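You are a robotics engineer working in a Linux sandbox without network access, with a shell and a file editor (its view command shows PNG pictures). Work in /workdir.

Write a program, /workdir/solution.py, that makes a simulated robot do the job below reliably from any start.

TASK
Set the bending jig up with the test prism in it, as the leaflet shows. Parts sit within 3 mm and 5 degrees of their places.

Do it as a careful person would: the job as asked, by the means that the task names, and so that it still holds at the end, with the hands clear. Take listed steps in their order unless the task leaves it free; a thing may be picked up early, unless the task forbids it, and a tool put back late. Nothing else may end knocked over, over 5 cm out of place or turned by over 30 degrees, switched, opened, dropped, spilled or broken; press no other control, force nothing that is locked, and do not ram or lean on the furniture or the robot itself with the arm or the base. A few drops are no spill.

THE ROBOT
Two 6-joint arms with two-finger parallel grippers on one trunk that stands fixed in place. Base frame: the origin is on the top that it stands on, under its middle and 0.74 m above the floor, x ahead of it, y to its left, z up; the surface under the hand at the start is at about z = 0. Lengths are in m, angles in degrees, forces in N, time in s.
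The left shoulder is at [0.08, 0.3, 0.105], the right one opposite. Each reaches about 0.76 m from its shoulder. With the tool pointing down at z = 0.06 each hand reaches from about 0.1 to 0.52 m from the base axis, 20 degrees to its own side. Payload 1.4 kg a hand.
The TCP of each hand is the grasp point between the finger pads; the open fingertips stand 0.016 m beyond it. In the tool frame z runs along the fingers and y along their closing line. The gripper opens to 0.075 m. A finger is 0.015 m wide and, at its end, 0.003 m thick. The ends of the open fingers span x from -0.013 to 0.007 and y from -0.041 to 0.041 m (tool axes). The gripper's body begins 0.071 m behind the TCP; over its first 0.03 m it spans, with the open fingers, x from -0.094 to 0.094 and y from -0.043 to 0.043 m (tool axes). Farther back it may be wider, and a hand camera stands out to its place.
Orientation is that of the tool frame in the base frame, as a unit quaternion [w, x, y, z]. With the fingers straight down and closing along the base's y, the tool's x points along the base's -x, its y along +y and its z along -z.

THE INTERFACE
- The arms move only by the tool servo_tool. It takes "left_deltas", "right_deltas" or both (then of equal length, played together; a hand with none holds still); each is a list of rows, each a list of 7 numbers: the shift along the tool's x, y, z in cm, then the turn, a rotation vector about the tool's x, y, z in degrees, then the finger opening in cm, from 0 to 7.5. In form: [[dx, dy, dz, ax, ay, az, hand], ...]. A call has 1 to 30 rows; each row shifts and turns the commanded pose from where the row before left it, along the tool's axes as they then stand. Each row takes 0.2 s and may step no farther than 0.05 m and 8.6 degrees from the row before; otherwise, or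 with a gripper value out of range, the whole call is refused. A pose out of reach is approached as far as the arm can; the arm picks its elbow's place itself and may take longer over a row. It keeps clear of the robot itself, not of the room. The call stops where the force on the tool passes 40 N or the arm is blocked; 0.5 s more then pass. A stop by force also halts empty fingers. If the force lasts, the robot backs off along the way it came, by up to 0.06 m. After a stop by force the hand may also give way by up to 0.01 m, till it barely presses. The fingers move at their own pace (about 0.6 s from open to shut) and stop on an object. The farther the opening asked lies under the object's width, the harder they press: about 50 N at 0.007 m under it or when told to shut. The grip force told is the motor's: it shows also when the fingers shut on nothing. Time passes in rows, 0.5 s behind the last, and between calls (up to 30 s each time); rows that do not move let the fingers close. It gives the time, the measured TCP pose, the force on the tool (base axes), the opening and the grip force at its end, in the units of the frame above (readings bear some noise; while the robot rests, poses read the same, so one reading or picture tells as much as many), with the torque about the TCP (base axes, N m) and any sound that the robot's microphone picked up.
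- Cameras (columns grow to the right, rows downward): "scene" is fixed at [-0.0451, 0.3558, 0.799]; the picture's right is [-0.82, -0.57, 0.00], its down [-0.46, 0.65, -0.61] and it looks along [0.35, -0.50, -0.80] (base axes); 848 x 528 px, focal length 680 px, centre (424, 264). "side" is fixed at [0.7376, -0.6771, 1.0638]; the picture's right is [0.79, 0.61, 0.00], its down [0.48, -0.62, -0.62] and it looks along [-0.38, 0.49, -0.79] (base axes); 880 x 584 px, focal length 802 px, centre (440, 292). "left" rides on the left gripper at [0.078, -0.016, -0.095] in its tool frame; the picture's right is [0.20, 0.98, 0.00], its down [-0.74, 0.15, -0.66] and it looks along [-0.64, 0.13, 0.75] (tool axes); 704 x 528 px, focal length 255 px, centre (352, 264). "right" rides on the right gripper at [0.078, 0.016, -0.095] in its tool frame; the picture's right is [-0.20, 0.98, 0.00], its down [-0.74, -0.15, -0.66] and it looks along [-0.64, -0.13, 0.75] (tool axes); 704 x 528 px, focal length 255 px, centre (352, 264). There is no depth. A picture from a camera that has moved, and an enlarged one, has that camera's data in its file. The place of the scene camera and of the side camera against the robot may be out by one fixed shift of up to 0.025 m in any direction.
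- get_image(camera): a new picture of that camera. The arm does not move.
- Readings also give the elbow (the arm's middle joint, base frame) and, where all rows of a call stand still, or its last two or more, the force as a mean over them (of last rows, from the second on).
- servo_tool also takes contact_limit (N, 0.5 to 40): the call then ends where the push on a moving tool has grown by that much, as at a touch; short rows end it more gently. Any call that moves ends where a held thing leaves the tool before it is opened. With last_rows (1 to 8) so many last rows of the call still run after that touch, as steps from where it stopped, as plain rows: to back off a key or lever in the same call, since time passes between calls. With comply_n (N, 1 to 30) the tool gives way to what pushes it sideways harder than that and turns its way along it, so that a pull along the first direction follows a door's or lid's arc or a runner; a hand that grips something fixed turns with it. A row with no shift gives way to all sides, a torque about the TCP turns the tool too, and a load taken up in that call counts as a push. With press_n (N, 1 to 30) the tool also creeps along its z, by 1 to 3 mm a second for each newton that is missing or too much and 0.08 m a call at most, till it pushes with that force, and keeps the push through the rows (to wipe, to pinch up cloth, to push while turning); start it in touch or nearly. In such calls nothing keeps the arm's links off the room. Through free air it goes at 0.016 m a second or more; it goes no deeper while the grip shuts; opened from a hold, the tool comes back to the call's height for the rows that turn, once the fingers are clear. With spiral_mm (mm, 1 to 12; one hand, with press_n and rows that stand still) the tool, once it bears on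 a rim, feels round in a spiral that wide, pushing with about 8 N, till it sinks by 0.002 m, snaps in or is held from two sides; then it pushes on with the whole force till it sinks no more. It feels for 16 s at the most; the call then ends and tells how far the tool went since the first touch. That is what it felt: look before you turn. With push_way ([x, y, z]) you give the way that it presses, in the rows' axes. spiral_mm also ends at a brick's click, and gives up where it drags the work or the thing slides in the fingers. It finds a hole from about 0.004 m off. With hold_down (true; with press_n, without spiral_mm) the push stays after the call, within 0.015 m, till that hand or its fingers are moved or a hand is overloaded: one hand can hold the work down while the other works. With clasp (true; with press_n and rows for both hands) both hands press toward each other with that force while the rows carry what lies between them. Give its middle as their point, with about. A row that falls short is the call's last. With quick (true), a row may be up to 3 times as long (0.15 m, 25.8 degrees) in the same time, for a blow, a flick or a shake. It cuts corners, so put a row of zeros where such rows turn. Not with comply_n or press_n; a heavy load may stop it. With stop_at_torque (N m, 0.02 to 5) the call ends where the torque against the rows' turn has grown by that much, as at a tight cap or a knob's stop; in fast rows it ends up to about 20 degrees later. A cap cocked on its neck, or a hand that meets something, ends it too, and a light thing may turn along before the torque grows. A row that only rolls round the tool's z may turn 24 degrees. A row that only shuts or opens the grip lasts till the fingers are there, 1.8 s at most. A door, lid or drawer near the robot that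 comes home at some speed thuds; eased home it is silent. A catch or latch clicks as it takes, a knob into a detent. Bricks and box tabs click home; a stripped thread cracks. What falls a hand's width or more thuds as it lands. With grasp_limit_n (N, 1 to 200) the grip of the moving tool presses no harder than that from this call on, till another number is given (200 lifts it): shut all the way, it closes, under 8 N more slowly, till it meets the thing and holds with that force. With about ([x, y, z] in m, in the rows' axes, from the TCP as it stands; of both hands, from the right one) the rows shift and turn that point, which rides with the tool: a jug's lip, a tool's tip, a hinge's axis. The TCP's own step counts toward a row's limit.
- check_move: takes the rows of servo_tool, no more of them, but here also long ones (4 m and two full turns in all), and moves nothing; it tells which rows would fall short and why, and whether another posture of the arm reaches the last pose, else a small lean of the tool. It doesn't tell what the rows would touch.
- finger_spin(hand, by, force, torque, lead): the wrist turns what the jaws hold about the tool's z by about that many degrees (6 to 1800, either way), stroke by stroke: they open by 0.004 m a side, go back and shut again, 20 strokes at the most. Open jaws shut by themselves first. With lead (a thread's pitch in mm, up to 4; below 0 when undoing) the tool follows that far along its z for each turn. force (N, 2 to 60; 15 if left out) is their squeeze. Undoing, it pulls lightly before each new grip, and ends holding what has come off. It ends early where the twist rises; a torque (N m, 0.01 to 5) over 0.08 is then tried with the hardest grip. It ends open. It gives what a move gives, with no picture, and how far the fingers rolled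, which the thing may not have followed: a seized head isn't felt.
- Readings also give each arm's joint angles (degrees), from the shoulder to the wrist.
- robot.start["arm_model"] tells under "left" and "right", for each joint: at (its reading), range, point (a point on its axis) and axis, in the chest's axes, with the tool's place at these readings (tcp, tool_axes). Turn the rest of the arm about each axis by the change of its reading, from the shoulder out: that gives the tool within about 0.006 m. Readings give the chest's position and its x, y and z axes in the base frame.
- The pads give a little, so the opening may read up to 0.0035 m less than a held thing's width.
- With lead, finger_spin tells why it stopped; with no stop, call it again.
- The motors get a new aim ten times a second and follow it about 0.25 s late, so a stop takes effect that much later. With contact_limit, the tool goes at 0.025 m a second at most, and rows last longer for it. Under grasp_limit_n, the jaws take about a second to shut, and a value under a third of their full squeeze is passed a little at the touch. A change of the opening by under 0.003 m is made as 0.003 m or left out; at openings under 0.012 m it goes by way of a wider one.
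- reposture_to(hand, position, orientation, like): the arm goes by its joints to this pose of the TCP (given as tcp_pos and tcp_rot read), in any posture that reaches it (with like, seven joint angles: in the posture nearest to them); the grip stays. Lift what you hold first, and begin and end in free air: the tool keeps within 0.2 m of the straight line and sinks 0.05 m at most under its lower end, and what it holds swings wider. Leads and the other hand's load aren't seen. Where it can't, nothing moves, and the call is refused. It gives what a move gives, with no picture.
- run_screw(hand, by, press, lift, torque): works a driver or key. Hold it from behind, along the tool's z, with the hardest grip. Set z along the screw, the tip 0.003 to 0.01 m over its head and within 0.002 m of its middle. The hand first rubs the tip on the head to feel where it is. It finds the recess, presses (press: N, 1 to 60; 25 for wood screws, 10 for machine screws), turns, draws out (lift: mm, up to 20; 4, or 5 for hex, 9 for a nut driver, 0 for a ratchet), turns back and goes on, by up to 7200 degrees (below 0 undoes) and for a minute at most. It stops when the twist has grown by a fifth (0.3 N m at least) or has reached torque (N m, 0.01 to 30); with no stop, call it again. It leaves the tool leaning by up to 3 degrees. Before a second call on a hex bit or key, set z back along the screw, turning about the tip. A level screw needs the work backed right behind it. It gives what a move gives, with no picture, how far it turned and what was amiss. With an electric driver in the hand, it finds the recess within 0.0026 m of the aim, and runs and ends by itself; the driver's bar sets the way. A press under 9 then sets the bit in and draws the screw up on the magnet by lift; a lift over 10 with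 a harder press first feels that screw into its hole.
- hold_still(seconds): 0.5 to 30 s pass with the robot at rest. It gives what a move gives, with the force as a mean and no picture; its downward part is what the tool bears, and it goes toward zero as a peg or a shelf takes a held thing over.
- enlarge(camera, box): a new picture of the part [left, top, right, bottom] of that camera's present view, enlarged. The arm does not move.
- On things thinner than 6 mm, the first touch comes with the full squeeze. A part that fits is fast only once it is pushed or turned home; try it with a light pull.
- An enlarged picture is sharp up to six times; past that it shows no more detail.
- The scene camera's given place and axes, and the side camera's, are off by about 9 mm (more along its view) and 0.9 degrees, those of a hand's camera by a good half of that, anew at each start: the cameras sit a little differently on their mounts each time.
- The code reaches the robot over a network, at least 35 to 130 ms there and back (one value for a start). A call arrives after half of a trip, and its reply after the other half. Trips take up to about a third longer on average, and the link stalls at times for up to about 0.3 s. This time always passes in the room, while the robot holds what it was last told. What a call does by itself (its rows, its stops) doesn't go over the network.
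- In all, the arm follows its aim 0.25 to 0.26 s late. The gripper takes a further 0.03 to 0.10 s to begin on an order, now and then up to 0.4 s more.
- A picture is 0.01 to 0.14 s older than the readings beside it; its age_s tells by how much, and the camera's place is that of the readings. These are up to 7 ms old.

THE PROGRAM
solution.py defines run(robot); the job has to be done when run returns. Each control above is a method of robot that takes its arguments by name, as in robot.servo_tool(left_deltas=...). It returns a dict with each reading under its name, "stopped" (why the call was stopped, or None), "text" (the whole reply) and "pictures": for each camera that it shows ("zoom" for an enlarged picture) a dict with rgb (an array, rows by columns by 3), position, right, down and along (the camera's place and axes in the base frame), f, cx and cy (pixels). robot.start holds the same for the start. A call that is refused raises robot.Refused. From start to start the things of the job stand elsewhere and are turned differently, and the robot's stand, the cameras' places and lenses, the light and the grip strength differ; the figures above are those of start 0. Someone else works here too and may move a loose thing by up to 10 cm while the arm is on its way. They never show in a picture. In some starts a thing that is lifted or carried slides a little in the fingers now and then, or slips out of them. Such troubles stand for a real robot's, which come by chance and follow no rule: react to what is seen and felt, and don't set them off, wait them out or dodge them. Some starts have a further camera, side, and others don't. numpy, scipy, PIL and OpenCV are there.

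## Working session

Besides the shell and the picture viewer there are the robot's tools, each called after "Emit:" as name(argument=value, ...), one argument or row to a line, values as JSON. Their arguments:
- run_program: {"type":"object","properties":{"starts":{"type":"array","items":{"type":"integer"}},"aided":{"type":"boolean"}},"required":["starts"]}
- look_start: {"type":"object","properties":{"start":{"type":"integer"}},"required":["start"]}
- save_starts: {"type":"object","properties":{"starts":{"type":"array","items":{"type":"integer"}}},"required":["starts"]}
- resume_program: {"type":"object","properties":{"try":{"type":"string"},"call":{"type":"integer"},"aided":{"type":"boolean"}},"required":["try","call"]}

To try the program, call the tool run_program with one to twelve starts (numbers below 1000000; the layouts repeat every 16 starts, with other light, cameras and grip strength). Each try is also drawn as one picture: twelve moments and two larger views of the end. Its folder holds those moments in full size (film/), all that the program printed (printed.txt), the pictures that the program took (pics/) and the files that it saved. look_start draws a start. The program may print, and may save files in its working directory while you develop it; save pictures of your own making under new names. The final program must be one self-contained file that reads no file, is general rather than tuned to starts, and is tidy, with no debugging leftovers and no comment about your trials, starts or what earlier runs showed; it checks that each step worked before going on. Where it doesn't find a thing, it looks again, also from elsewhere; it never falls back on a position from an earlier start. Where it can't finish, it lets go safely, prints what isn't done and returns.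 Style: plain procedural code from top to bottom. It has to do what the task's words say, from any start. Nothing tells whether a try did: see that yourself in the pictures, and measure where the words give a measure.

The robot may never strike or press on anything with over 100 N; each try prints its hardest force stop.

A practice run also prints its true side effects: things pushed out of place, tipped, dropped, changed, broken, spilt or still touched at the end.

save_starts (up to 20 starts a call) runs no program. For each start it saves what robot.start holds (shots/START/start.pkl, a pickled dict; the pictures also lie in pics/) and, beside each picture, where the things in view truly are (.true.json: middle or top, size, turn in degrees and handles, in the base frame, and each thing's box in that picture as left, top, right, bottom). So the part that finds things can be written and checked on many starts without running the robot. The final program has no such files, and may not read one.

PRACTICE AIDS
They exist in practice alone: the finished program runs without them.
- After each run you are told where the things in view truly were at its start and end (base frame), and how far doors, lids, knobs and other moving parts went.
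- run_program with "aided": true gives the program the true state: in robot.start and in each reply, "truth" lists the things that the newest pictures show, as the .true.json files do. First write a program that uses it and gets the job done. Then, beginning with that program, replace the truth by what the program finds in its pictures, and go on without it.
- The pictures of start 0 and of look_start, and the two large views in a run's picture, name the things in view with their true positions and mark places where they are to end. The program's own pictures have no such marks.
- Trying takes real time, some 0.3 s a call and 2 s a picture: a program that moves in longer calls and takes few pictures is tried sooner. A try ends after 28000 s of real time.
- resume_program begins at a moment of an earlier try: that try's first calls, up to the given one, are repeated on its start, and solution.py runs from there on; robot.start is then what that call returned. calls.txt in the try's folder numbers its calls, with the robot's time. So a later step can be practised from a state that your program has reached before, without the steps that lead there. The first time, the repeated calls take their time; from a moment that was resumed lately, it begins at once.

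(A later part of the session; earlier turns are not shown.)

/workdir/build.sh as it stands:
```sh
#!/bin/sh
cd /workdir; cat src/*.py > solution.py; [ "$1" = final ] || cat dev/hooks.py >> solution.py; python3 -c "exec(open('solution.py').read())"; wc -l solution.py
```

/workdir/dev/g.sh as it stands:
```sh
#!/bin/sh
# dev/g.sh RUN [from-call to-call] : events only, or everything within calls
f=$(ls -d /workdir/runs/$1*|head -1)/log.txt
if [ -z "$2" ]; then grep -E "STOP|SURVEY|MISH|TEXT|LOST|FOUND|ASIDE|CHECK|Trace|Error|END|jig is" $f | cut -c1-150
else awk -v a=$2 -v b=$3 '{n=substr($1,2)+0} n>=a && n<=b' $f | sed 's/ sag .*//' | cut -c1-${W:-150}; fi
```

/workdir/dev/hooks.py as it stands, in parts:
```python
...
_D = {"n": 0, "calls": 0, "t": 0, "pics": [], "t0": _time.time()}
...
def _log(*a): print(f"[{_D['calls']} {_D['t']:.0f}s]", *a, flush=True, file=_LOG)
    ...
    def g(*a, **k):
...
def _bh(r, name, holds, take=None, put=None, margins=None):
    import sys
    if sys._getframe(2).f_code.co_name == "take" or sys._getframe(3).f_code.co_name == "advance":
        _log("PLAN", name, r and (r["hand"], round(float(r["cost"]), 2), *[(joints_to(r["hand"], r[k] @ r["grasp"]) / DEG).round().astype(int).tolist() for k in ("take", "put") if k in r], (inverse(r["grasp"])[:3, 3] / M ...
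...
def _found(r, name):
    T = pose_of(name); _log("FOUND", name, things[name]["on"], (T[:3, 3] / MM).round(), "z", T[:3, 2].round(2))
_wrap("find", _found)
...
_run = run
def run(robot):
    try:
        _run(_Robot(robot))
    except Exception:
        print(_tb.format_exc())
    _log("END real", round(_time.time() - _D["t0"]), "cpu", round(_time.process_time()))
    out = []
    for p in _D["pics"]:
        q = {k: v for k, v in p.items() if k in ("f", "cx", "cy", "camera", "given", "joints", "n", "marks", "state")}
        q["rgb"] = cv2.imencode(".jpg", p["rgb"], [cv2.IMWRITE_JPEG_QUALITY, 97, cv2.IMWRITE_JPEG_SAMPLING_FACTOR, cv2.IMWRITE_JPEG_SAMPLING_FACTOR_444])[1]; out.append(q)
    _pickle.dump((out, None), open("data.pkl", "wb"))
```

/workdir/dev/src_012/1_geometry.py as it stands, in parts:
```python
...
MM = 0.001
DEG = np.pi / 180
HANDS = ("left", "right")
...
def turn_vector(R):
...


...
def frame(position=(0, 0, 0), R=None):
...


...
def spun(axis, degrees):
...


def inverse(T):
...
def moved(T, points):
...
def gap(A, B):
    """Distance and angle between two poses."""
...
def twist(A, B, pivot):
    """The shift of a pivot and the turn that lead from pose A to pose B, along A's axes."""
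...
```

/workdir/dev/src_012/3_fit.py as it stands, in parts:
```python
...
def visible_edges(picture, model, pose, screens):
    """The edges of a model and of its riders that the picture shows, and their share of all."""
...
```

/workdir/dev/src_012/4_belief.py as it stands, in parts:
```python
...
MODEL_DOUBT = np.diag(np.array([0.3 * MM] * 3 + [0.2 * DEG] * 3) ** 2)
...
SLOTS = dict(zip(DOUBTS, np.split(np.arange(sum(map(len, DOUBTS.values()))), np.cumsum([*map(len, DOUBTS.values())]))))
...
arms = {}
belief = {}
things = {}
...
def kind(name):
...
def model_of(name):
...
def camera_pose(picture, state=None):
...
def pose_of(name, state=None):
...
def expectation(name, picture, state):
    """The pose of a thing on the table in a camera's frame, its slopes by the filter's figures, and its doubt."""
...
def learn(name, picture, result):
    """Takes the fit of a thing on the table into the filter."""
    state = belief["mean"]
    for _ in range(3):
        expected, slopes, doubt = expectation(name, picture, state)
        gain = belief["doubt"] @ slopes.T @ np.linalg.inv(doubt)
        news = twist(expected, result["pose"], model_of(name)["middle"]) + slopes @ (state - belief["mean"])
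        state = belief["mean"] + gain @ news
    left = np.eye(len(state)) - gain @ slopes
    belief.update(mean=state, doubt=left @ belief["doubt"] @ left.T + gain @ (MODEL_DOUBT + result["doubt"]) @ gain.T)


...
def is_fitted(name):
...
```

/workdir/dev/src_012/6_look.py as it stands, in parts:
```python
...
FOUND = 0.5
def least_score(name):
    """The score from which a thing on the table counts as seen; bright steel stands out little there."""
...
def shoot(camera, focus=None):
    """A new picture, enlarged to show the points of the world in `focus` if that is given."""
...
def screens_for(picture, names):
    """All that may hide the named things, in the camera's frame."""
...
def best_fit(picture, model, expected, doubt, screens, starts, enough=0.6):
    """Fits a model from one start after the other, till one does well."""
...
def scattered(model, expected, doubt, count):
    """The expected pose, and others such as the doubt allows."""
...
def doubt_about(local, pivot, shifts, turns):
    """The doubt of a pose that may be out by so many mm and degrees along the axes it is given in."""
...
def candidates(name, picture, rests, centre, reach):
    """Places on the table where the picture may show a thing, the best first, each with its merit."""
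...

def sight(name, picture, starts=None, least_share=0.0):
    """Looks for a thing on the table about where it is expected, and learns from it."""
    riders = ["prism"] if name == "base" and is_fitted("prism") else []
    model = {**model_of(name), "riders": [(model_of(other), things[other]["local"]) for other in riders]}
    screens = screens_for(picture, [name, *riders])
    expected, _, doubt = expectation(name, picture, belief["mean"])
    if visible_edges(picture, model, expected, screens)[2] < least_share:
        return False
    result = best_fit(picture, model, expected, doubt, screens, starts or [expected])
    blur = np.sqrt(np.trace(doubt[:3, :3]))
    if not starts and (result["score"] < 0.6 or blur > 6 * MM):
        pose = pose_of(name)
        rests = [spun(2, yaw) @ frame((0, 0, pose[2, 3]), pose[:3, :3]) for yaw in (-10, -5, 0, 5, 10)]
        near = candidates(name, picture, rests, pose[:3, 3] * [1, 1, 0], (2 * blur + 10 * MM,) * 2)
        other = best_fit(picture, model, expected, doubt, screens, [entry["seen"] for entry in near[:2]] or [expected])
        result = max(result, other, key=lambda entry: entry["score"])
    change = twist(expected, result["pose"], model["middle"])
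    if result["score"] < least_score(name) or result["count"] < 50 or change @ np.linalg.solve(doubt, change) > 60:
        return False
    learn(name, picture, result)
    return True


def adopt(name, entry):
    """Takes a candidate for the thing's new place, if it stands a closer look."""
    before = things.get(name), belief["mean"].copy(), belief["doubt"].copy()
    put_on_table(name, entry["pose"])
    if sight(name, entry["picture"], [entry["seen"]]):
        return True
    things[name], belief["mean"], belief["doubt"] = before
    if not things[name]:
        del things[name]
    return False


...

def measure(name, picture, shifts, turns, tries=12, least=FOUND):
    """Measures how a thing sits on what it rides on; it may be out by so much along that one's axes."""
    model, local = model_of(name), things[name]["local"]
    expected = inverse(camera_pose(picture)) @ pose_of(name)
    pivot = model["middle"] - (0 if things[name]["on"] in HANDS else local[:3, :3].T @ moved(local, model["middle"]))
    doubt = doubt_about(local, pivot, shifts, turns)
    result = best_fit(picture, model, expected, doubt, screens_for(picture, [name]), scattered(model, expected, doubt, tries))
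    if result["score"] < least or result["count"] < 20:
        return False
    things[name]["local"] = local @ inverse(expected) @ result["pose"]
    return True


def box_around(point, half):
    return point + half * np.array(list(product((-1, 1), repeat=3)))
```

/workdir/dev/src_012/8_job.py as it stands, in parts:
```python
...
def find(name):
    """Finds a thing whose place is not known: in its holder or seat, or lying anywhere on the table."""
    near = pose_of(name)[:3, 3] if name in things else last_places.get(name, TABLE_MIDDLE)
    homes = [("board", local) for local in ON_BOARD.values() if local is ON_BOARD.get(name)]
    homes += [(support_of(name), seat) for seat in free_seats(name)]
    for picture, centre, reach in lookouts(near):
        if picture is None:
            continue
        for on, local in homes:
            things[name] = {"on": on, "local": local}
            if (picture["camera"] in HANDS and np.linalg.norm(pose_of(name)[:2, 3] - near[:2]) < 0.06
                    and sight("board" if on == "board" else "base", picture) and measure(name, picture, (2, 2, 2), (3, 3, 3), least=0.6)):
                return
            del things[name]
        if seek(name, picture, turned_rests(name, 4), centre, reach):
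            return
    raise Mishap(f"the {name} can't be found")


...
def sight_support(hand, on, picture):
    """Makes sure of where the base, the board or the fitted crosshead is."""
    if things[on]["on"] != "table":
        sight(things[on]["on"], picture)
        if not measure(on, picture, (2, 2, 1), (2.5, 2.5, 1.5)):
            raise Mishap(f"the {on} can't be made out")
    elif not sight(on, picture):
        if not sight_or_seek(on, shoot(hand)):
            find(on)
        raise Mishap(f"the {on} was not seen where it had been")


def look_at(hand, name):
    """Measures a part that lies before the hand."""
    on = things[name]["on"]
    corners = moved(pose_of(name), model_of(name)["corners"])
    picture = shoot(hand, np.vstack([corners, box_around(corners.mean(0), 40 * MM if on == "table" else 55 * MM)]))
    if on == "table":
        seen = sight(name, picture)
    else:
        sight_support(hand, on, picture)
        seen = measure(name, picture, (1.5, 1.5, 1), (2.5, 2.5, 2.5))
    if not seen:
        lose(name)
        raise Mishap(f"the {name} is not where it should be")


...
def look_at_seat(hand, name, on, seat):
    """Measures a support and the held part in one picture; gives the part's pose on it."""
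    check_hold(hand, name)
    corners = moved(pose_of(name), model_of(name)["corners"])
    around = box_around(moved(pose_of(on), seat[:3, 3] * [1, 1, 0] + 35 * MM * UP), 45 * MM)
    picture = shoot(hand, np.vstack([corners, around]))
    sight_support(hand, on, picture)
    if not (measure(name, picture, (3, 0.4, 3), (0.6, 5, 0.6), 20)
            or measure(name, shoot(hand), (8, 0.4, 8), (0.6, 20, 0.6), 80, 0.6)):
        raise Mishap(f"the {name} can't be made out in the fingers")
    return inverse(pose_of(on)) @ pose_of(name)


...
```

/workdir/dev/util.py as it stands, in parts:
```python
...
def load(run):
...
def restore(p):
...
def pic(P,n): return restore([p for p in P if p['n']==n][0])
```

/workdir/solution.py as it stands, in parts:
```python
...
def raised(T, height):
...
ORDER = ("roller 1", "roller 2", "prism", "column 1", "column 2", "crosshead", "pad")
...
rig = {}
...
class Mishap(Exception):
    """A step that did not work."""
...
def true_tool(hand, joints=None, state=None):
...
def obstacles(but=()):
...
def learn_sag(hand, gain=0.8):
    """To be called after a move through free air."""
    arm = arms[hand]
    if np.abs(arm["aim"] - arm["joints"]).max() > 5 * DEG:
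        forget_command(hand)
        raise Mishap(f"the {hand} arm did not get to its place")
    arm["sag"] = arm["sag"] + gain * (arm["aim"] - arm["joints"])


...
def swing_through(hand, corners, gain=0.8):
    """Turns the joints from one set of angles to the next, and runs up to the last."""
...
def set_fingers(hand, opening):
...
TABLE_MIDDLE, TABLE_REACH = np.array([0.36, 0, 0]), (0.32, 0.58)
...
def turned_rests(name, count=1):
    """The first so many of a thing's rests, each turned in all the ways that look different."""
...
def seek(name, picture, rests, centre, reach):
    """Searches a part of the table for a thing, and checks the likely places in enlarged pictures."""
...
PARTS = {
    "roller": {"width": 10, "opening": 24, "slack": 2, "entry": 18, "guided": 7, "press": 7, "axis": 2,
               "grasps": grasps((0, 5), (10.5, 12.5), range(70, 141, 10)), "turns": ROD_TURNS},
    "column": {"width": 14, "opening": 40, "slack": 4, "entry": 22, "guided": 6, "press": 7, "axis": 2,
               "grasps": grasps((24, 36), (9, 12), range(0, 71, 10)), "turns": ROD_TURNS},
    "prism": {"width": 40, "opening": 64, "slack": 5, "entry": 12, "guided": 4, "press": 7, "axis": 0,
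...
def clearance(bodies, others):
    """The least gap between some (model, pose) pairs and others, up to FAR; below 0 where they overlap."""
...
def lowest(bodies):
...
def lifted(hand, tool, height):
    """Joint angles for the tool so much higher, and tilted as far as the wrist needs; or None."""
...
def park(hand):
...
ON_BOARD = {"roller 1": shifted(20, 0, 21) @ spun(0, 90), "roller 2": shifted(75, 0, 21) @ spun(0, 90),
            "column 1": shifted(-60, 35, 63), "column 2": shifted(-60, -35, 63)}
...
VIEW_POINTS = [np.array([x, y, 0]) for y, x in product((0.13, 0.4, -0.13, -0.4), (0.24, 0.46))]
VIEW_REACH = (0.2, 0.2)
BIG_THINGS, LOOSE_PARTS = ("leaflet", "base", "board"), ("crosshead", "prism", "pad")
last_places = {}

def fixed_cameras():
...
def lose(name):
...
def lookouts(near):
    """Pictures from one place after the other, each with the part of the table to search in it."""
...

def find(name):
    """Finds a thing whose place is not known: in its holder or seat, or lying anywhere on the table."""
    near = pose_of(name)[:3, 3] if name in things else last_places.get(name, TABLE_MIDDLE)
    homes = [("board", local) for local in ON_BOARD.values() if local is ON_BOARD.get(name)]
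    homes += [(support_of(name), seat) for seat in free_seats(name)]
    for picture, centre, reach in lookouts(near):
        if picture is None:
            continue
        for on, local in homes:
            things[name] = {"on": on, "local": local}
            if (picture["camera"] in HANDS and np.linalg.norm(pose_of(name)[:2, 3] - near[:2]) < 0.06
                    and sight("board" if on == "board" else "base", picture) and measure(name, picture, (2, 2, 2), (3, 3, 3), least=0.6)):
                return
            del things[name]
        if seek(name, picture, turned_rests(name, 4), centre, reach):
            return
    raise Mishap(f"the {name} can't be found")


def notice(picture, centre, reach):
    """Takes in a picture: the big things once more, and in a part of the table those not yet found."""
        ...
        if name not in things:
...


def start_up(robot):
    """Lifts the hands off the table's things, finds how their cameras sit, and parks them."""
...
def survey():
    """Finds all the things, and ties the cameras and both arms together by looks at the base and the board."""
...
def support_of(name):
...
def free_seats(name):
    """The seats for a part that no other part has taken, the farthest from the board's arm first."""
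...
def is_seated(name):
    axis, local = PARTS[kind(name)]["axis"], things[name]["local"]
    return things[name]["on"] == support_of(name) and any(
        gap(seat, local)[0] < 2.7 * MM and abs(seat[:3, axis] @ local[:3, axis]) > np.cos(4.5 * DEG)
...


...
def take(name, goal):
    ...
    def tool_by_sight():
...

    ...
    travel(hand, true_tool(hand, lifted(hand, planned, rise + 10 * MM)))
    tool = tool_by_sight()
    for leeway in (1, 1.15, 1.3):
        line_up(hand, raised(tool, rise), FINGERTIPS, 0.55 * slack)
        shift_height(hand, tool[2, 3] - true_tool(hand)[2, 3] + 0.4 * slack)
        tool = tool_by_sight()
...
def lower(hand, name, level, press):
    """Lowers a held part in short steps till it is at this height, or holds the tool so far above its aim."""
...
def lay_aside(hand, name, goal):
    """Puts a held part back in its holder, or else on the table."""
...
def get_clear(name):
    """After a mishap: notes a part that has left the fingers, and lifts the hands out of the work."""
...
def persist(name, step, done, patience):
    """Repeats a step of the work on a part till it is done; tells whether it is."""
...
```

```bash
cd /workdir && python3 - <<'EOF'
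def sub(f,a,b):
    s=open(f).read(); assert s.count(a)==1,(f,a,s.count(a)); open(f,'w').write(s.replace(a,b))
G,M,F,B,A,L,P,J=[f'src/{x}.py' for x in('1_geometry','2_models','3_fit','4_belief','5_arm','6_look','7_plan','8_job')]
s=open(L).read()
i,j=s.index('def sight(name'),s.index('def adopt(')
s=s[:i]+'''def better(first, second):
    """The second of two fits only where it does clearly better."""
    return second if second["score"] > first["score"] + 0.035 else first


def sight(name, picture, starts=None, least_share=0.0):
    """Looks for a thing on the table about where it is expected, and learns from it."""
    riders = ["prism"] if name == "base" and is_fitted("prism") else []
    model = {**model_of(name), "riders": [(model_of(other), things[other]["local"]) for other in riders]}
    screens = screens_for(picture, [name, *riders])
    expected, _, doubt = expectation(name, picture, belief["mean"])
    if visible_edges(picture, model, expected, screens)[2] < least_share:
        return False
    result = best_fit(picture, model, expected, doubt, screens, starts or [expected])
    blur = np.sqrt(np.trace(doubt[:3, :3]))
    if not starts and (result["score"] < 0.62 or blur > 6 * MM):
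        pose = pose_of(name)
        rests = [spun(2, yaw) @ frame((0, 0, pose[2, 3]), pose[:3, :3]) for yaw in (-10, -5, 0, 5, 10)]
        near = candidates(name, picture, rests, pose[:3, 3] * [1, 1, 0], (2 * blur + 12 * MM,) * 2)
        starts = [entry["seen"] for entry in near[:2]]
    doubt = doubt + 100 * MODEL_DOUBT
    result = better(result, best_fit(picture, model, expected, doubt, screens, starts or [result["pose"]], 1))
    change = twist(expected, result["pose"], model["middle"])
    if result["score"] < least_score(name) or result["count"] < 50 or change @ np.linalg.solve(doubt, change) > 50:
        return False
    learn(name, picture, result)
    return True


'''+s[j:]
i,j=s.index('def measure(name'),s.index('def box_around(')
s=s[:i]+'''def refit(name, picture, shifts, turns, tries, enough=0.7):
    """Fits a thing that may be out by so many mm and degrees along the axes of what it rides on."""
    model, local = model_of(name), things[name]["local"]
    expected = inverse(camera_pose(picture)) @ pose_of(name)
    pivot = model["middle"] - (0 if things[name]["on"] in HANDS else local[:3, :3].T @ moved(local, model["middle"]))
    doubt = doubt_about(local, pivot, shifts, turns)
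    result = best_fit(picture, model, expected, doubt, screens_for(picture, [name]),
                      scattered(model, expected, doubt, tries), enough)
    return {**result, "local": local @ inverse(expected) @ result["pose"]}


def accept(name, result, least=FOUND):
    if result["score"] > least and result["count"] >= 20:
        things[name]["local"] = result["local"]
    return things[name]["local"] is result["local"]


def measure(name, picture, least=FOUND):
    """Measures how a part sits in its holder or seat."""
    return accept(name, refit(name, picture, (1.8, 1.8, 1.2), (2.5, 2.5, 2.5), 12), least)


def measure_held(name, picture):
    """Measures how a part sits in the fingers; it may have slid or swung between them."""
    return accept(name, better(refit(name, picture, (3, 0.4, 3), (0.6, 4, 0.6), 4),
                               refit(name, picture, (7, 0.4, 9), (0.6, 12, 0.6), 40, 1)))


'''+s[j:]
open(L,'w').write(s)
sub(B,'''    """Takes the fit of a thing on the table into the filter."""
    state = belief["mean"]
''','''    """Takes the fit of a thing on the table into the filter; a surprise makes the filter less sure."""
    state = belief["mean"]
    expected, _, doubt = expectation(name, picture, state)
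    news = twist(expected, result["pose"], model_of(name)["middle"])
    widening = np.ones(len(state))
    widening[[*SLOTS[picture["camera"]], *SLOTS[name]]] = np.clip(news @ np.linalg.solve(doubt + result["doubt"], news) / 14, 1, 4) ** 0.5
    belief["doubt"] = belief["doubt"] * np.outer(widening, widening)
''')
sub(J,'measure(name, picture, (2, 2, 2), (3, 3, 3), least=0.6)','measure(name, picture, 0.6)')
sub(J,'measure(on, picture, (2, 2, 1), (2.5, 2.5, 1.5))','measure(on, picture)')
sub(J,'measure(name, picture, (1.5, 1.5, 1), (2.5, 2.5, 2.5))','measure(name, picture)')
sub(J,'''    if not (measure(name, picture, (3, 0.4, 3), (0.6, 5, 0.6), 20)
            or measure(name, shoot(hand), (8, 0.4, 8), (0.6, 20, 0.6), 80, 0.6)):''','''    if not (measure_held(name, picture) or measure_held(name, shoot(hand))):''')
EOF
cat runs/01[12]*/[lp]*.txt | grep -E "fit #.* (base|board) " | sed 's/.*chi=\([0-9]*\).*/\1/' | sort -n | awk '{a[NR]=$1} END{print NR,a[int(NR*.5)],a[int(NR*.8)],a[int(NR*.9)],a[int(NR*.97)],a[NR]}'
cat > /tmp/t7.py <<'EOF'
exec(open('/workdir/dev/util.py').read())
import sys,time
st={}
for run in sys.argv[1:]:
  P,_=load(run)
  for p in P:
    h=[n for n,t in p['state']['things'].items() if t['on']==p['camera']]
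    if not h or not any(k==kind(h[0]) for k,_,_ in p['marks']): continue
    restore(p); name=h[0]; t=time.time()
    sight('board' if any(k=='board' for k,_,_ in p['marks']) else 'base',p)
    a=refit(name, p, (3, 0.4, 3), (0.6, 4, 0.6), 4); b=refit(name, p, (7, 0.4, 9), (0.6, 12, 0.6), 40, 1)
    D=b['local']@inverse(a['local']); d=np.abs(moved(b['local'],model_of(name)['corners'])-moved(a['local'],model_of(name)['corners'])).max()/MM
    if gap(a['local'],b['local'])[1]>60*DEG: d=99
    st.setdefault(kind(name),[]).append((a['score'],b['score']-a['score'],d,time.time()-t))
    if d>2 or b['score']-a['score']>.03: print(run[4:],p['n'],name,f"{a['score']:.2f} {b['score']:.2f} n={a['count']},{b['count']} d={d:.1f}",(b['local'][:3,3]/MM).round(1),(turn_vector(D[:3,:3])/DEG).round(1))
for k,v in st.items(): v=np.array(v); print(k,len(v),np.percentile(v,[10,50,90],axis=0).T.round(2).tolist())
EOF
python3 /tmp/t7.py 012_start30 012_start31 012_start33 011_start26
```

```text
340 1 3 6 12 36
start30 20 roller 1 0.78 0.88 n=44,44 d=2.3 [-0.5  0.  12.4] [0.  3.  0.1]
start30 42 column 2 0.66 0.81 n=214,237 d=13.5 [17.   0.1 55.2] [ 0.2 -1.9 -0.1]
start30 43 column 2 0.60 0.79 n=215,237 d=12.2 [16.6 -0.2 55.6] [ 0.6 -4.7 -0.3]
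start30 44 column 2 0.67 0.83 n=217,236 d=10.6 [17.  -0.2 55.3] [ 0.6 -4.5 -0.3]
start30 45 column 2 0.71 0.83 n=222,236 d=8.2 [16.9 -0.3 55.8] [ 0.5 -3.6 -0.3]
start30 46 column 2 0.74 0.81 n=224,234 d=6.4 [16.8 -0.3 56. ] [ 0.4 -3.  -0.2]
start30 47 column 2 0.73 0.81 n=224,202 d=6.2 [17.3 -0.2 56.2] [ 0.2 -1.9 -0.1]
start30 48 column 2 0.79 0.83 n=222,234 d=7.4 [16.8 -0.3 56. ] [ 0.4 -3.4 -0.3]
start30 49 column 2 0.74 0.81 n=223,209 d=6.7 [17.4 -0.2 56.5] [ 0.2 -1.9 -0.1]
start30 50 column 2 0.67 0.81 n=230,223 d=10.4 [16.5 -0.4 56.9] [ 0.8 -7.6 -0.4]
start30 51 column 2 0.58 0.76 n=232,234 d=8.7 [15.9 -0.5 57.7] [ 0.6 -6.2 -0.4]
start30 52 column 2 0.68 0.77 n=234,235 d=8.1 [16.1 -0.5 57.9] [ 0.6 -5.4 -0.4]
start30 53 column 2 0.68 0.75 n=234,233 d=6.1 [15.6 -0.6 58.3] [ 0.5 -4.2 -0.3]
start30 54 column 2 0.69 0.76 n=234,233 d=14.1 [15.6 -0.6 58.4] [ 0.9 -8.9 -0.5]
start30 55 column 2 0.67 0.74 n=234,233 d=8.1 [15.5 -0.7 58.7] [ 0.6 -5.4 -0.5]
start30 56 column 2 0.59 0.73 n=235,234 d=15.1 [15.3 -0.7 59. ] [ 0.9 -9.6 -0.7]
start30 57 column 2 0.58 0.80 n=234,226 d=12.9 [14.9 -0.6 56. ] [ 0.7 -7.5 -0.5]
start31 19 roller 1 0.81 0.88 n=50,48 d=2.9 [ 2.1 -0.   9.9] [ 0.  -3.2  0.2]
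start26 19 roller 1 0.78 0.83 n=36,34 d=2.3 [ 1.1  0.1 11.5] [ 0.   2.5 -0. ]
start26 29 roller 2 0.78 0.72 n=43,54 d=4.9 [-2.4  0.1 11.6] [-0.   5.5 -0.1]
roller 32 [[0.73, 0.8, 0.83], [-0.01, 0.0, 0.02], [0.04, 0.34, 2.19], [0.83, 1.04, 1.16]]
prism 13 [[0.74, 0.79, 0.86], [-0.0, 0.0, 0.0], [0.0, 0.01, 0.11], [1.21, 1.3, 1.43]]
column 44 [[0.66, 0.81, 0.91], [-0.0, 0.0, 0.15], [0.03, 0.28, 11.76], [1.14, 1.28, 1.4]]
crosshead 14 [[0.82, 0.85, 0.86], [-0.0, 0.0, 0.0], [0.01, 0.01, 0.04], [1.81, 2.0, 2.21]]
pad 18 [[0.81, 0.91, 0.95], [-0.0, 0.0, 0.0], [0.0, 0.03, 0.08], [1.18, 1.37, 1.47]]
```

```bash
cd /workdir && sed -n '186,190p' runs/012_start34/calls.txt | cut -c1-400; W=200 dev/g.sh 012_start34 172 183 | grep -v "  fit"; cat > /tmp/t8.py <<'EOF'
exec(open('/workdir/dev/util.py').read())
P,_=load('012_start34')
for n in (53,54,55,56):
    p=pic(P,n); a=arms['left']; print(n,p['state']['call'],{k:(a[k]/DEG).round(1).tolist() for k in('joints','aim','command','way')})
EOF
python3 /tmp/t8.py
```

```text
186 391.5 s enlarge
187 393.6 s servo_tool
188 395.5 s servo_tool
189 402.4 s servo_tool
190 405.8 s servo_tool
[172 364s]   shift l z=88 err [ -9.1   2.6 -14. ] 2.9 F [-0.  0. -8.] w=31.7
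[172 364s] PLAN crosshead ('left', 1.33, [-35, 23, 82, 67, 34, 72], [11.0, 0.0, 26.0])
[174 375s]   swing l z=168 err [1.3 2.9 0.5] 1.8 F [ 5. -4.  2.] w=31.7
[175 375s]   SEAT crosshead [-0.2  1.6 63.6] [ 1.  -0.4  0.6]
[176 378s]   swing l z=158 err [-1.5 -0.5 -0.1] 0.3 F [ 2. -3.  2.] w=31.7
[177 380s]   swing l z=158 err [ 0.7 -0.7 -0.1] 0.4 F [ 3. -2.  2.] w=31.7
[178 382s]   swing l z=158 err [ 1.5 -0.2  1.4] 0.3 F [-1. -0. -0.] w=31.7
[179 384s]   swing l z=158 err [ 0.3  0.3 -0.4] 0.3 F [ 0. -1. -1.] w=31.7
[180 384s]   SEAT crosshead [ 0.2  1.  52.5] [0.2 0.  0.2]
[181 386s]   shift l z=149 err [-0.9  0.2 -1.4] 0.5 F [ 5. -3. -1.] w=31.7
[182 387s]   shift l z=139 err [-0.9  0.2 -3.6] 0.6 F [ 6. -4. -0.] w=31.7
[183 389s]   shift l z=126 err [-0.1 -0.3 -3.4] 0.3 F [ 4. -3. -2.] w=31.7
53 175 {'joints': [-35.0, 24.3, 66.5, 81.6, 32.1, 71.6], 'aim': [-34.8, 24.6, 66.6, 81.6, 34.0, 72.2], 'command': [-34.9, 24.5, 66.0, 80.6, 34.0, 72.1], 'way': [57.3, 57.3, 57.3, -57.3, 57.3, 57.3]}
54 180 {'joints': [-34.8, 24.2, 69.3, 79.4, 33.1, 72.3], 'aim': [-34.7, 24.3, 69.2, 79.5, 33.3, 72.5], 'command': [-34.5, 24.4, 68.9, 78.5, 35.0, 72.8], 'way': [57.3, 57.3, 57.3, -57.3, 57.3, 57.3]}
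55 186 {'joints': [-34.7, 23.7, 82.0, 67.7, 33.5, 72.6], 'aim': [-34.7, 23.6, 81.8, 67.9, 33.3, 72.5], 'command': [-34.5, 22.5, 81.4, 66.9, 35.0, 72.8], 'way': [57.3, -57.3, 57.3, -57.3, 57.3, 57.3]}
56 191 {'joints': [-2.4, 39.8, 66.6, 57.3, 0.5, 3.1], 'aim': [-2.1, 39.6, 66.7, 56.3, 1.3, 3.0], 'command': [-1.7, 40.3, 67.2, 56.0, 1.8, 3.5], 'way': [57.3, 57.3, 57.3, -57.3, 57.3, 57.3]}
```

```bash
cd /workdir && python3 - <<'EOF'
def sub(f,a,b):
    s=open(f).read(); assert s.count(a)==1,(f,a,s.count(a)); open(f,'w').write(s.replace(a,b))
G,M,F,B,A,L,P,J=[f'src/{x}.py' for x in('1_geometry','2_models','3_fit','4_belief','5_arm','6_look','7_plan','8_job')]
sub(A,'> 5 * DEG:','> 9 * DEG:')
sub(L,'''    if result["score"] > least and result["count"] >= 20:
        things[name]["local"] = result["local"]
''','''    if result["score"] > least and result["count"] >= 20:
        things[name].update(local=result["local"], seen=True)
''')
s=open(J).read()
i,j=s.index('def find(name):'),s.index('def notice(')
s=s[:i]+'''def places_on(on, name, picture, near):
    """Where a picture may show a part on a support: in its holder or seat, or lying on or against it."""
    homes = [ON_BOARD[name]] if on == "board" and name in ON_BOARD else free_seats(name) * (on == support_of(name))
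    places = [local for local in homes if np.linalg.norm((pose_of(on) @ local)[:2, 3] - near[:2]) < 0.06]
    for height in LEDGES.get(on, ()):
        rests = [raised(rest, height * MM) for rest in turned_rests(name, 2)]
        entries = candidates(name, picture, rests, pose_of(on)[:3, 3], (0.16, 0.16))[:2]
        places += [inverse(pose_of(on)) @ camera_pose(picture) @ entry["seen"] for entry in entries if entry["merit"] > 0.3]
    return places


def seek_on_supports(name, picture, near):
    """Searches a hand's picture for a part on the board or on the jig."""
    best = 0.6, None
    supports = [on for on in ("board", "base") if sight(on, picture, least_share=0.1)]
    for on in supports + ["crosshead"] * (name == "pad" and "base" in supports):
        for local in places_on(on, name, picture, near):
            things[name] = {"on": on, "local": local}
            result = refit(name, picture, (4, 4, 5), (7, 7, 7), 16, 1)
            body = [(model_of(name), pose_of(on) @ result["local"])]
            if (result["score"] > best[0] and result["count"] > 40 and lowest(body) > -4 * MM
                    and clearance(body, obstacles([name])) < 5 * MM):
                best = result["score"], {"on": on, "local": result["local"]}
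            del things[name]
    if best[1]:
        things[name] = best[1]
    return name in things


def find(name):
    """Finds a thing whose place is not known, looking from one place after the other."""
    near = pose_of(name)[:3, 3] if name in things else last_places.get(name, TABLE_MIDDLE)
    for picture, centre, reach in lookouts(near):
        if picture and (name in ORDER and picture["camera"] in HANDS and seek_on_supports(name, picture, near)
                        or seek(name, picture, turned_rests(name, 4), centre, reach)):
            return
    raise Mishap(f"the {name} can't be found")


'''+s[j:]
open(J,'w').write(s)
sub(J,'''VIEW_REACH = (0.2, 0.2)
''','''VIEW_REACH = (0.2, 0.2)
LEDGES = {"board": (4, 12), "base": (9, 20)}
''')
sub(J,'''    return things[name]["on"] == support_of(name) and any(''','''    return things[name]["on"] == support_of(name) and "seen" in things[name] and any(''')
sub(J,'''    tool = tool_by_sight()
    for leeway''','''    tool = tool_by_sight()
    if is_seated(name):
        return
    for leeway''')
s=open(J).read()
i=s.index('def run(robot):')
s=s[:i]+'''def is_down(name):
    return name not in things or things[name]["on"] not in HANDS


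def give_up(name):
    """Lays a part aside, or failing that sets it down right where it is."""
    if not persist(name, lambda _: lay_aside(things[name]["on"], name, pose_of(name)), is_down, 4):
        hand = things[name]["on"]
        for _ in range(3):
            lower(hand, name, 0, 7 * MM)
        set_fingers(hand, PARTS[kind(name)]["opening"])
        lose(name)
        get_clear(name)


def go_away(hand):
    try:
        park(hand)
    except Mishap as mishap:
        print(f"The {hand} hand is not parked, as {mishap}.")


def run(robot):
    try:
        start_up(robot)
        survey()
        for name in ORDER:
            if not persist(name, advance, is_fitted, 24):
                give_up(name)
                break
    except Mishap as mishap:
        print(f"Stopping, as {mishap}.")
    for hand in HANDS:
        go_away(hand)
    missing = [name for name in ORDER if not is_fitted(name)]
    print("Not fitted: " + ", ".join(missing) + "." if missing else "The jig is set up.")
'''
open(J,'w').write(s)
open('dev/drop.py','w').write('''

# ======== injected drops
_rng = np.random.default_rng(int(_time.time()) % 100000)
_todo = {"roller 1": 1, "roller 2": 1, "column 1": 1, "column 2": 1, "prism": 1, "crosshead": 1, "pad": 1}
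_take = take
def take(name, goal):
    _take(name, goal)
    hand = things[name]["on"]
    if hand in HANDS and _todo.get(name):
        _todo[name] -= 1
        a = _rng.uniform(0, 6.28); r = _rng.uniform(4, 16) * MM
        swing_through(hand, [lifted(hand, frame((r * np.cos(a), r * np.sin(a), 0)) @ true_tool(hand), _rng.uniform(5, 25) * MM)])
        _log("INJECT", name, (pose_of(name)[:3, 3] / MM).round())
        set_fingers(hand, PARTS[kind(name)]["width"] + 5); set_fingers(hand, 0)
        for c in fixed_cameras()[:1]:
            r = rig["robot"].get_image(camera=hand)
            for t in r.get("truth") or []:
                if kind(name) in t["name"]: _log("TRUE", t["name"], t["centre"], t["yaw"], t["tilt"])
        raise Mishap("injected drop")
''')
sub('dev/g.sh','STOP|','STOP|INJ|TRUE|')
sub('dev/hooks.py','''T[:3, 2].round(2))''','''T[:3, 2].round(2), "#", _D["n"])''')
sub('dev/hooks.py','''    if sys._getframe(2).f_code.co_name == "take"''','''    if sys._getframe(2).f_code.co_name == "take"''')
EOF
./build.sh; cat dev/drop.py >> solution.py; rm -f log.txt
```

```text
1771 solution.py
```

Emit:
run_program(
  starts=[1,2,5,10],
  aided=true,
)

```text
start 1: the program ran to its end; ended at 169 s after 66 calls; force stops 0; side effects: none; picture: runs/013_start1/film.png
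truly, at the start (base frame, m): bending jig base middle [0.342, -0.003, 0.026], turned 30.0 degrees; support roller middle [0.425, -0.31, 0.021], turned -114.0 degrees; guide column middle [0.426, -0.223, 0.063], turned -114.0 degrees; support roller middle [0.403, -0.361, 0.021], turned -114.0 degrees; guide column middle [0.49, -0.251, 0.063], turned -114.0 degrees; test prism middle [0.356, 0.369, 0.02], turned 127.0 degrees; crosshead middle [0.503, 0.256, 0.019], turned 177.0 degrees; pressure pad middle [0.15, 0.08, 0.011], turned 132.0 degrees; jig parts board middle [0.434, -0.292, 0.016], turned -114.0 degrees; leaflet middle [0.694, -0.032, 0.133], turned -88.0 degrees
truly, at the end (base frame, m): bending jig base middle [0.342, -0.003, 0.026], turned 30.0 degrees; support roller middle [0.422, -0.301, 0.027], turned -114.0 degrees; guide column middle [0.426, -0.223, 0.063], turned -114.0 degrees; support roller middle [0.403, -0.361, 0.021], turned -114.0 degrees; guide column middle [0.49, -0.251, 0.063], turned -114.0 degrees; test prism middle [0.356, 0.369, 0.02], turned 127.0 degrees; crosshead middle [0.503, 0.256, 0.019], turned 177.0 degrees; pressure pad middle [0.15, 0.08, 0.011], turned 132.0 degrees
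Trying again, as injected drop.
Trying again, as the roller 1 is not where it should be.
Trying again, as no hand can take the roller 1.
Trying again, as no hand can take the roller 1.
Trying again, as no hand can take the roller 1.
Trying again, as no hand can take the roller 1.
Trying again, as no hand can take the roller 1.
Trying again, as no hand can take the roller 1.
Trying again, as no hand can take the roller 1.
Trying again, as no hand can take the roller 1.
Trying again, as no hand can take the roller 1.
Trying again, as no hand can take the roller 1.
Trying again, as no hand can take the roller 1.
Trying again, as no hand can take the roller 1.
Trying again, as no hand can take the roller 1.
Trying again, as no hand can take the roller 1.
Trying again, as no hand can take the roller 1.
Trying again, as no hand can take the roller 1.
Trying again, as no hand can take the roller 1.
Trying again, as no hand can take the roller 1.
Trying again, as no hand can take the roller 1.
Trying again, as no hand can take the roller 1.
Not fitted: roller 1, roller 2, prism, column 1, column 2, crosshead, pad.

start 2: the program ran to its end; ended at 151 s after 47 calls; force stops 0; side effects: none; picture: runs/013_start2/film.png
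truly, at the start (base frame, m): bending jig base middle [0.345, 0.016, 0.026], turned -21.0 degrees; support roller middle [0.49, -0.319, 0.021], turned -92.0 degrees; guide column middle [0.458, -0.238, 0.063], turned -92.0 degrees; support roller middle [0.488, -0.374, 0.021], turned -92.0 degrees; guide column middle [0.528, -0.241, 0.063], turned -92.0 degrees; test prism middle [0.342, 0.309, 0.02], turned 0.0 degrees; crosshead middle [0.4, 0.207, 0.019], turned 101.0 degrees; pressure pad middle [0.531, 0.28, 0.011], turned 21.0 degrees; jig parts board middle [0.491, -0.299, 0.016], turned -92.0 degrees; leaflet middle [0.7, -0.005, 0.133], turned -89.0 degrees
truly, at the end (base frame, m): bending jig base middle [0.345, 0.016, 0.026], turned -21.0 degrees; support roller middle [0.483, -0.36, 0.013], turned -92.0 degrees; guide column middle [0.458, -0.238, 0.063], turned -92.0 degrees; support roller middle [0.488, -0.374, 0.021], turned -92.0 degrees; guide column middle [0.528, -0.241, 0.063], turned -92.0 degrees; test prism middle [0.342, 0.309, 0.02], turned 0.0 degrees; crosshead middle [0.4, 0.207, 0.019], turned 101.0 degrees; pressure pad middle [0.531, 0.28, 0.011], turned 21.0 degrees
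Trying again, as injected drop.
Trying again, as no hand can take the roller 1.
Trying again, as no hand can take the roller 1.
Trying again, as no hand can take the roller 1.
Trying again, as no hand can take the roller 1.
Trying again, as no hand can take the roller 1.
Trying again, as no hand can take the roller 1.
Trying again, as no hand can take the roller 1.
Trying again, as no hand can take the roller 1.
Trying again, as no hand can take the roller 1.
Trying again, as no hand can take the roller 1.
Trying again, as no hand can take the roller 1.
Trying again, as no hand can take the roller 1.
Trying again, as no hand can take the roller 1.
Trying again, as no hand can take the roller 1.
Trying again, as no hand can take the roller 1.
Trying again, as no hand can take the roller 1.
Trying again, as no hand can take the roller 1.
Trying again, as no hand can take the roller 1.
Trying again, as no hand can take the roller 1.
Trying again, as no hand can take the roller 1.
Trying again, as no hand can take the roller 1.
Trying again, as no hand can take the roller 1.
Not fitted: roller 1, roller 2, prism, column 1, column 2, crosshead, pad.

start 5: the program ran to its end; ended at 153 s after 57 calls; force stops 0; side effects: none; picture: runs/013_start5/film.png
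truly, at the start (base frame, m): bending jig base middle [0.245, -0.071, 0.026], turned 178.0 degrees; support roller middle [0.29, -0.402, 0.021], turned -76.0 degrees; guide column middle [0.237, -0.333, 0.063], turned -76.0 degrees; support roller middle [0.304, -0.456, 0.021], turned -76.0 degrees; guide column middle [0.305, -0.316, 0.063], turned -77.0 degrees; test prism middle [0.151, 0.121, 0.02], turned 117.0 degrees; crosshead middle [0.358, 0.154, 0.019], turned -115.0 degrees; pressure pad middle [0.435, 0.252, 0.011], turned 75.0 degrees; jig parts board middle [0.286, -0.383, 0.016], turned -76.0 degrees; leaflet middle [0.582, -0.169, 0.133], turned -78.0 degrees
truly, at the end (base frame, m): bending jig base middle [0.245, -0.071, 0.026], turned 178.0 degrees; support roller middle [0.275, -0.341, 0.013], turned 104.0 degrees; guide column middle [0.237, -0.333, 0.063], turned -76.0 degrees; support roller middle [0.304, -0.456, 0.021], turned -76.0 degrees; guide column middle [0.305, -0.316, 0.063], turned -77.0 degrees; test prism middle [0.151, 0.121, 0.02], turned 117.0 degrees; crosshead middle [0.358, 0.154, 0.019], turned -115.0 degrees; pressure pad middle [0.435, 0.252, 0.011], turned 75.0 degrees; jig parts board middle [0.286, -0.383, 0.016], turned -76.0 degrees
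Trying again, as injected drop.
Trying again, as no hand can take the roller 1.
Trying again, as no hand can take the roller 1.
Trying again, as no hand can take the roller 1.
Trying again, as no hand can take the roller 1.
Trying again, as no hand can take the roller 1.
Trying again, as no hand can take the roller 1.
Trying again, as no hand can take the roller 1.
Trying again, as no hand can take the roller 1.
Trying again, as no hand can take the roller 1.
Trying again, as no hand can take the roller 1.
Trying again, as no hand can take the roller 1.
Trying again, as no hand can take the roller 1.
Trying again, as no hand can take the roller 1.
Trying again, as no hand can take the roller 1.
Trying again, as no hand can take the roller 1.
Trying again, as no hand can take the roller 1.
Trying again, as no hand can take the roller 1.
Trying again, as no hand can take the roller 1.
Trying again, as no hand can take the roller 1.
Trying again, as no hand can take the roller 1.
Trying again, as no hand can take the roller 1.
Trying again, as no hand can take the roller 1.
Not fitted: roller 1, roller 2, prism, column 1, column 2, crosshead, pad.

start 10: the program ran to its end; ended at 226 s after 70 calls; force stops 0; side effects: none; picture: runs/013_start10/film.png
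truly, at the start (base frame, m): bending jig base middle [0.398, -0.096, 0.026], turned 4.0 degrees; support roller middle [0.465, -0.377, 0.021], turned -65.0 degrees; guide column middle [0.399, -0.315, 0.063], turned -68.0 degrees; support roller middle [0.489, -0.426, 0.021], turned -65.0 degrees; guide column middle [0.463, -0.289, 0.063], turned -65.0 degrees; test prism middle [0.234, 0.153, 0.02], turned -141.0 degrees; crosshead middle [0.432, 0.108, 0.019], turned -88.0 degrees; pressure pad middle [0.569, 0.319, 0.011], turned 170.0 degrees; jig parts board middle [0.457, -0.358, 0.016], turned -65.0 degrees; leaflet middle [0.73, -0.08, 0.133], turned -90.0 degrees
truly, at the end (base frame, m): bending jig base middle [0.398, -0.096, 0.026], turned 4.0 degrees; support roller middle [0.456, -0.381, 0.021], turned -69.0 degrees; guide column middle [0.399, -0.315, 0.063], turned -68.0 degrees; support roller middle [0.489, -0.426, 0.021], turned -65.0 degrees; guide column middle [0.463, -0.289, 0.063], turned -65.0 degrees; test prism middle [0.234, 0.153, 0.02], turned -141.0 degrees; crosshead middle [0.432, 0.108, 0.019], turned -88.0 degrees; pressure pad middle [0.569, 0.319, 0.011], turned 170.0 degrees
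Trying again, as injected drop.
Trying again, as the roller 1 is not where it should be.
Trying again, as the roller 1 is not where it should be.
Trying again, as the roller 1 is not where it should be.
Trying again, as no hand can take the roller 1.
Trying again, as no hand can take the roller 1.
Trying again, as no hand can take the roller 1.
Trying again, as no hand can take the roller 1.
Trying again, as no hand can take the roller 1.
Trying again, as no hand can take the roller 1.
Trying again, as no hand can take the roller 1.
Trying again, as no hand can take the roller 1.
Trying again, as no hand can take the roller 1.
Trying again, as no hand can take the roller 1.
Trying again, as no hand can take the roller 1.
Trying again, as no hand can take the roller 1.
Trying again, as no hand can take the roller 1.
Trying again, as no hand can take the roller 1.
Trying again, as no hand can take the roller 1.
Trying again, as no hand can take the roller 1.
Not fitted: roller 1, roller 2, prism, column 1, column 2, crosshead, pad.
```

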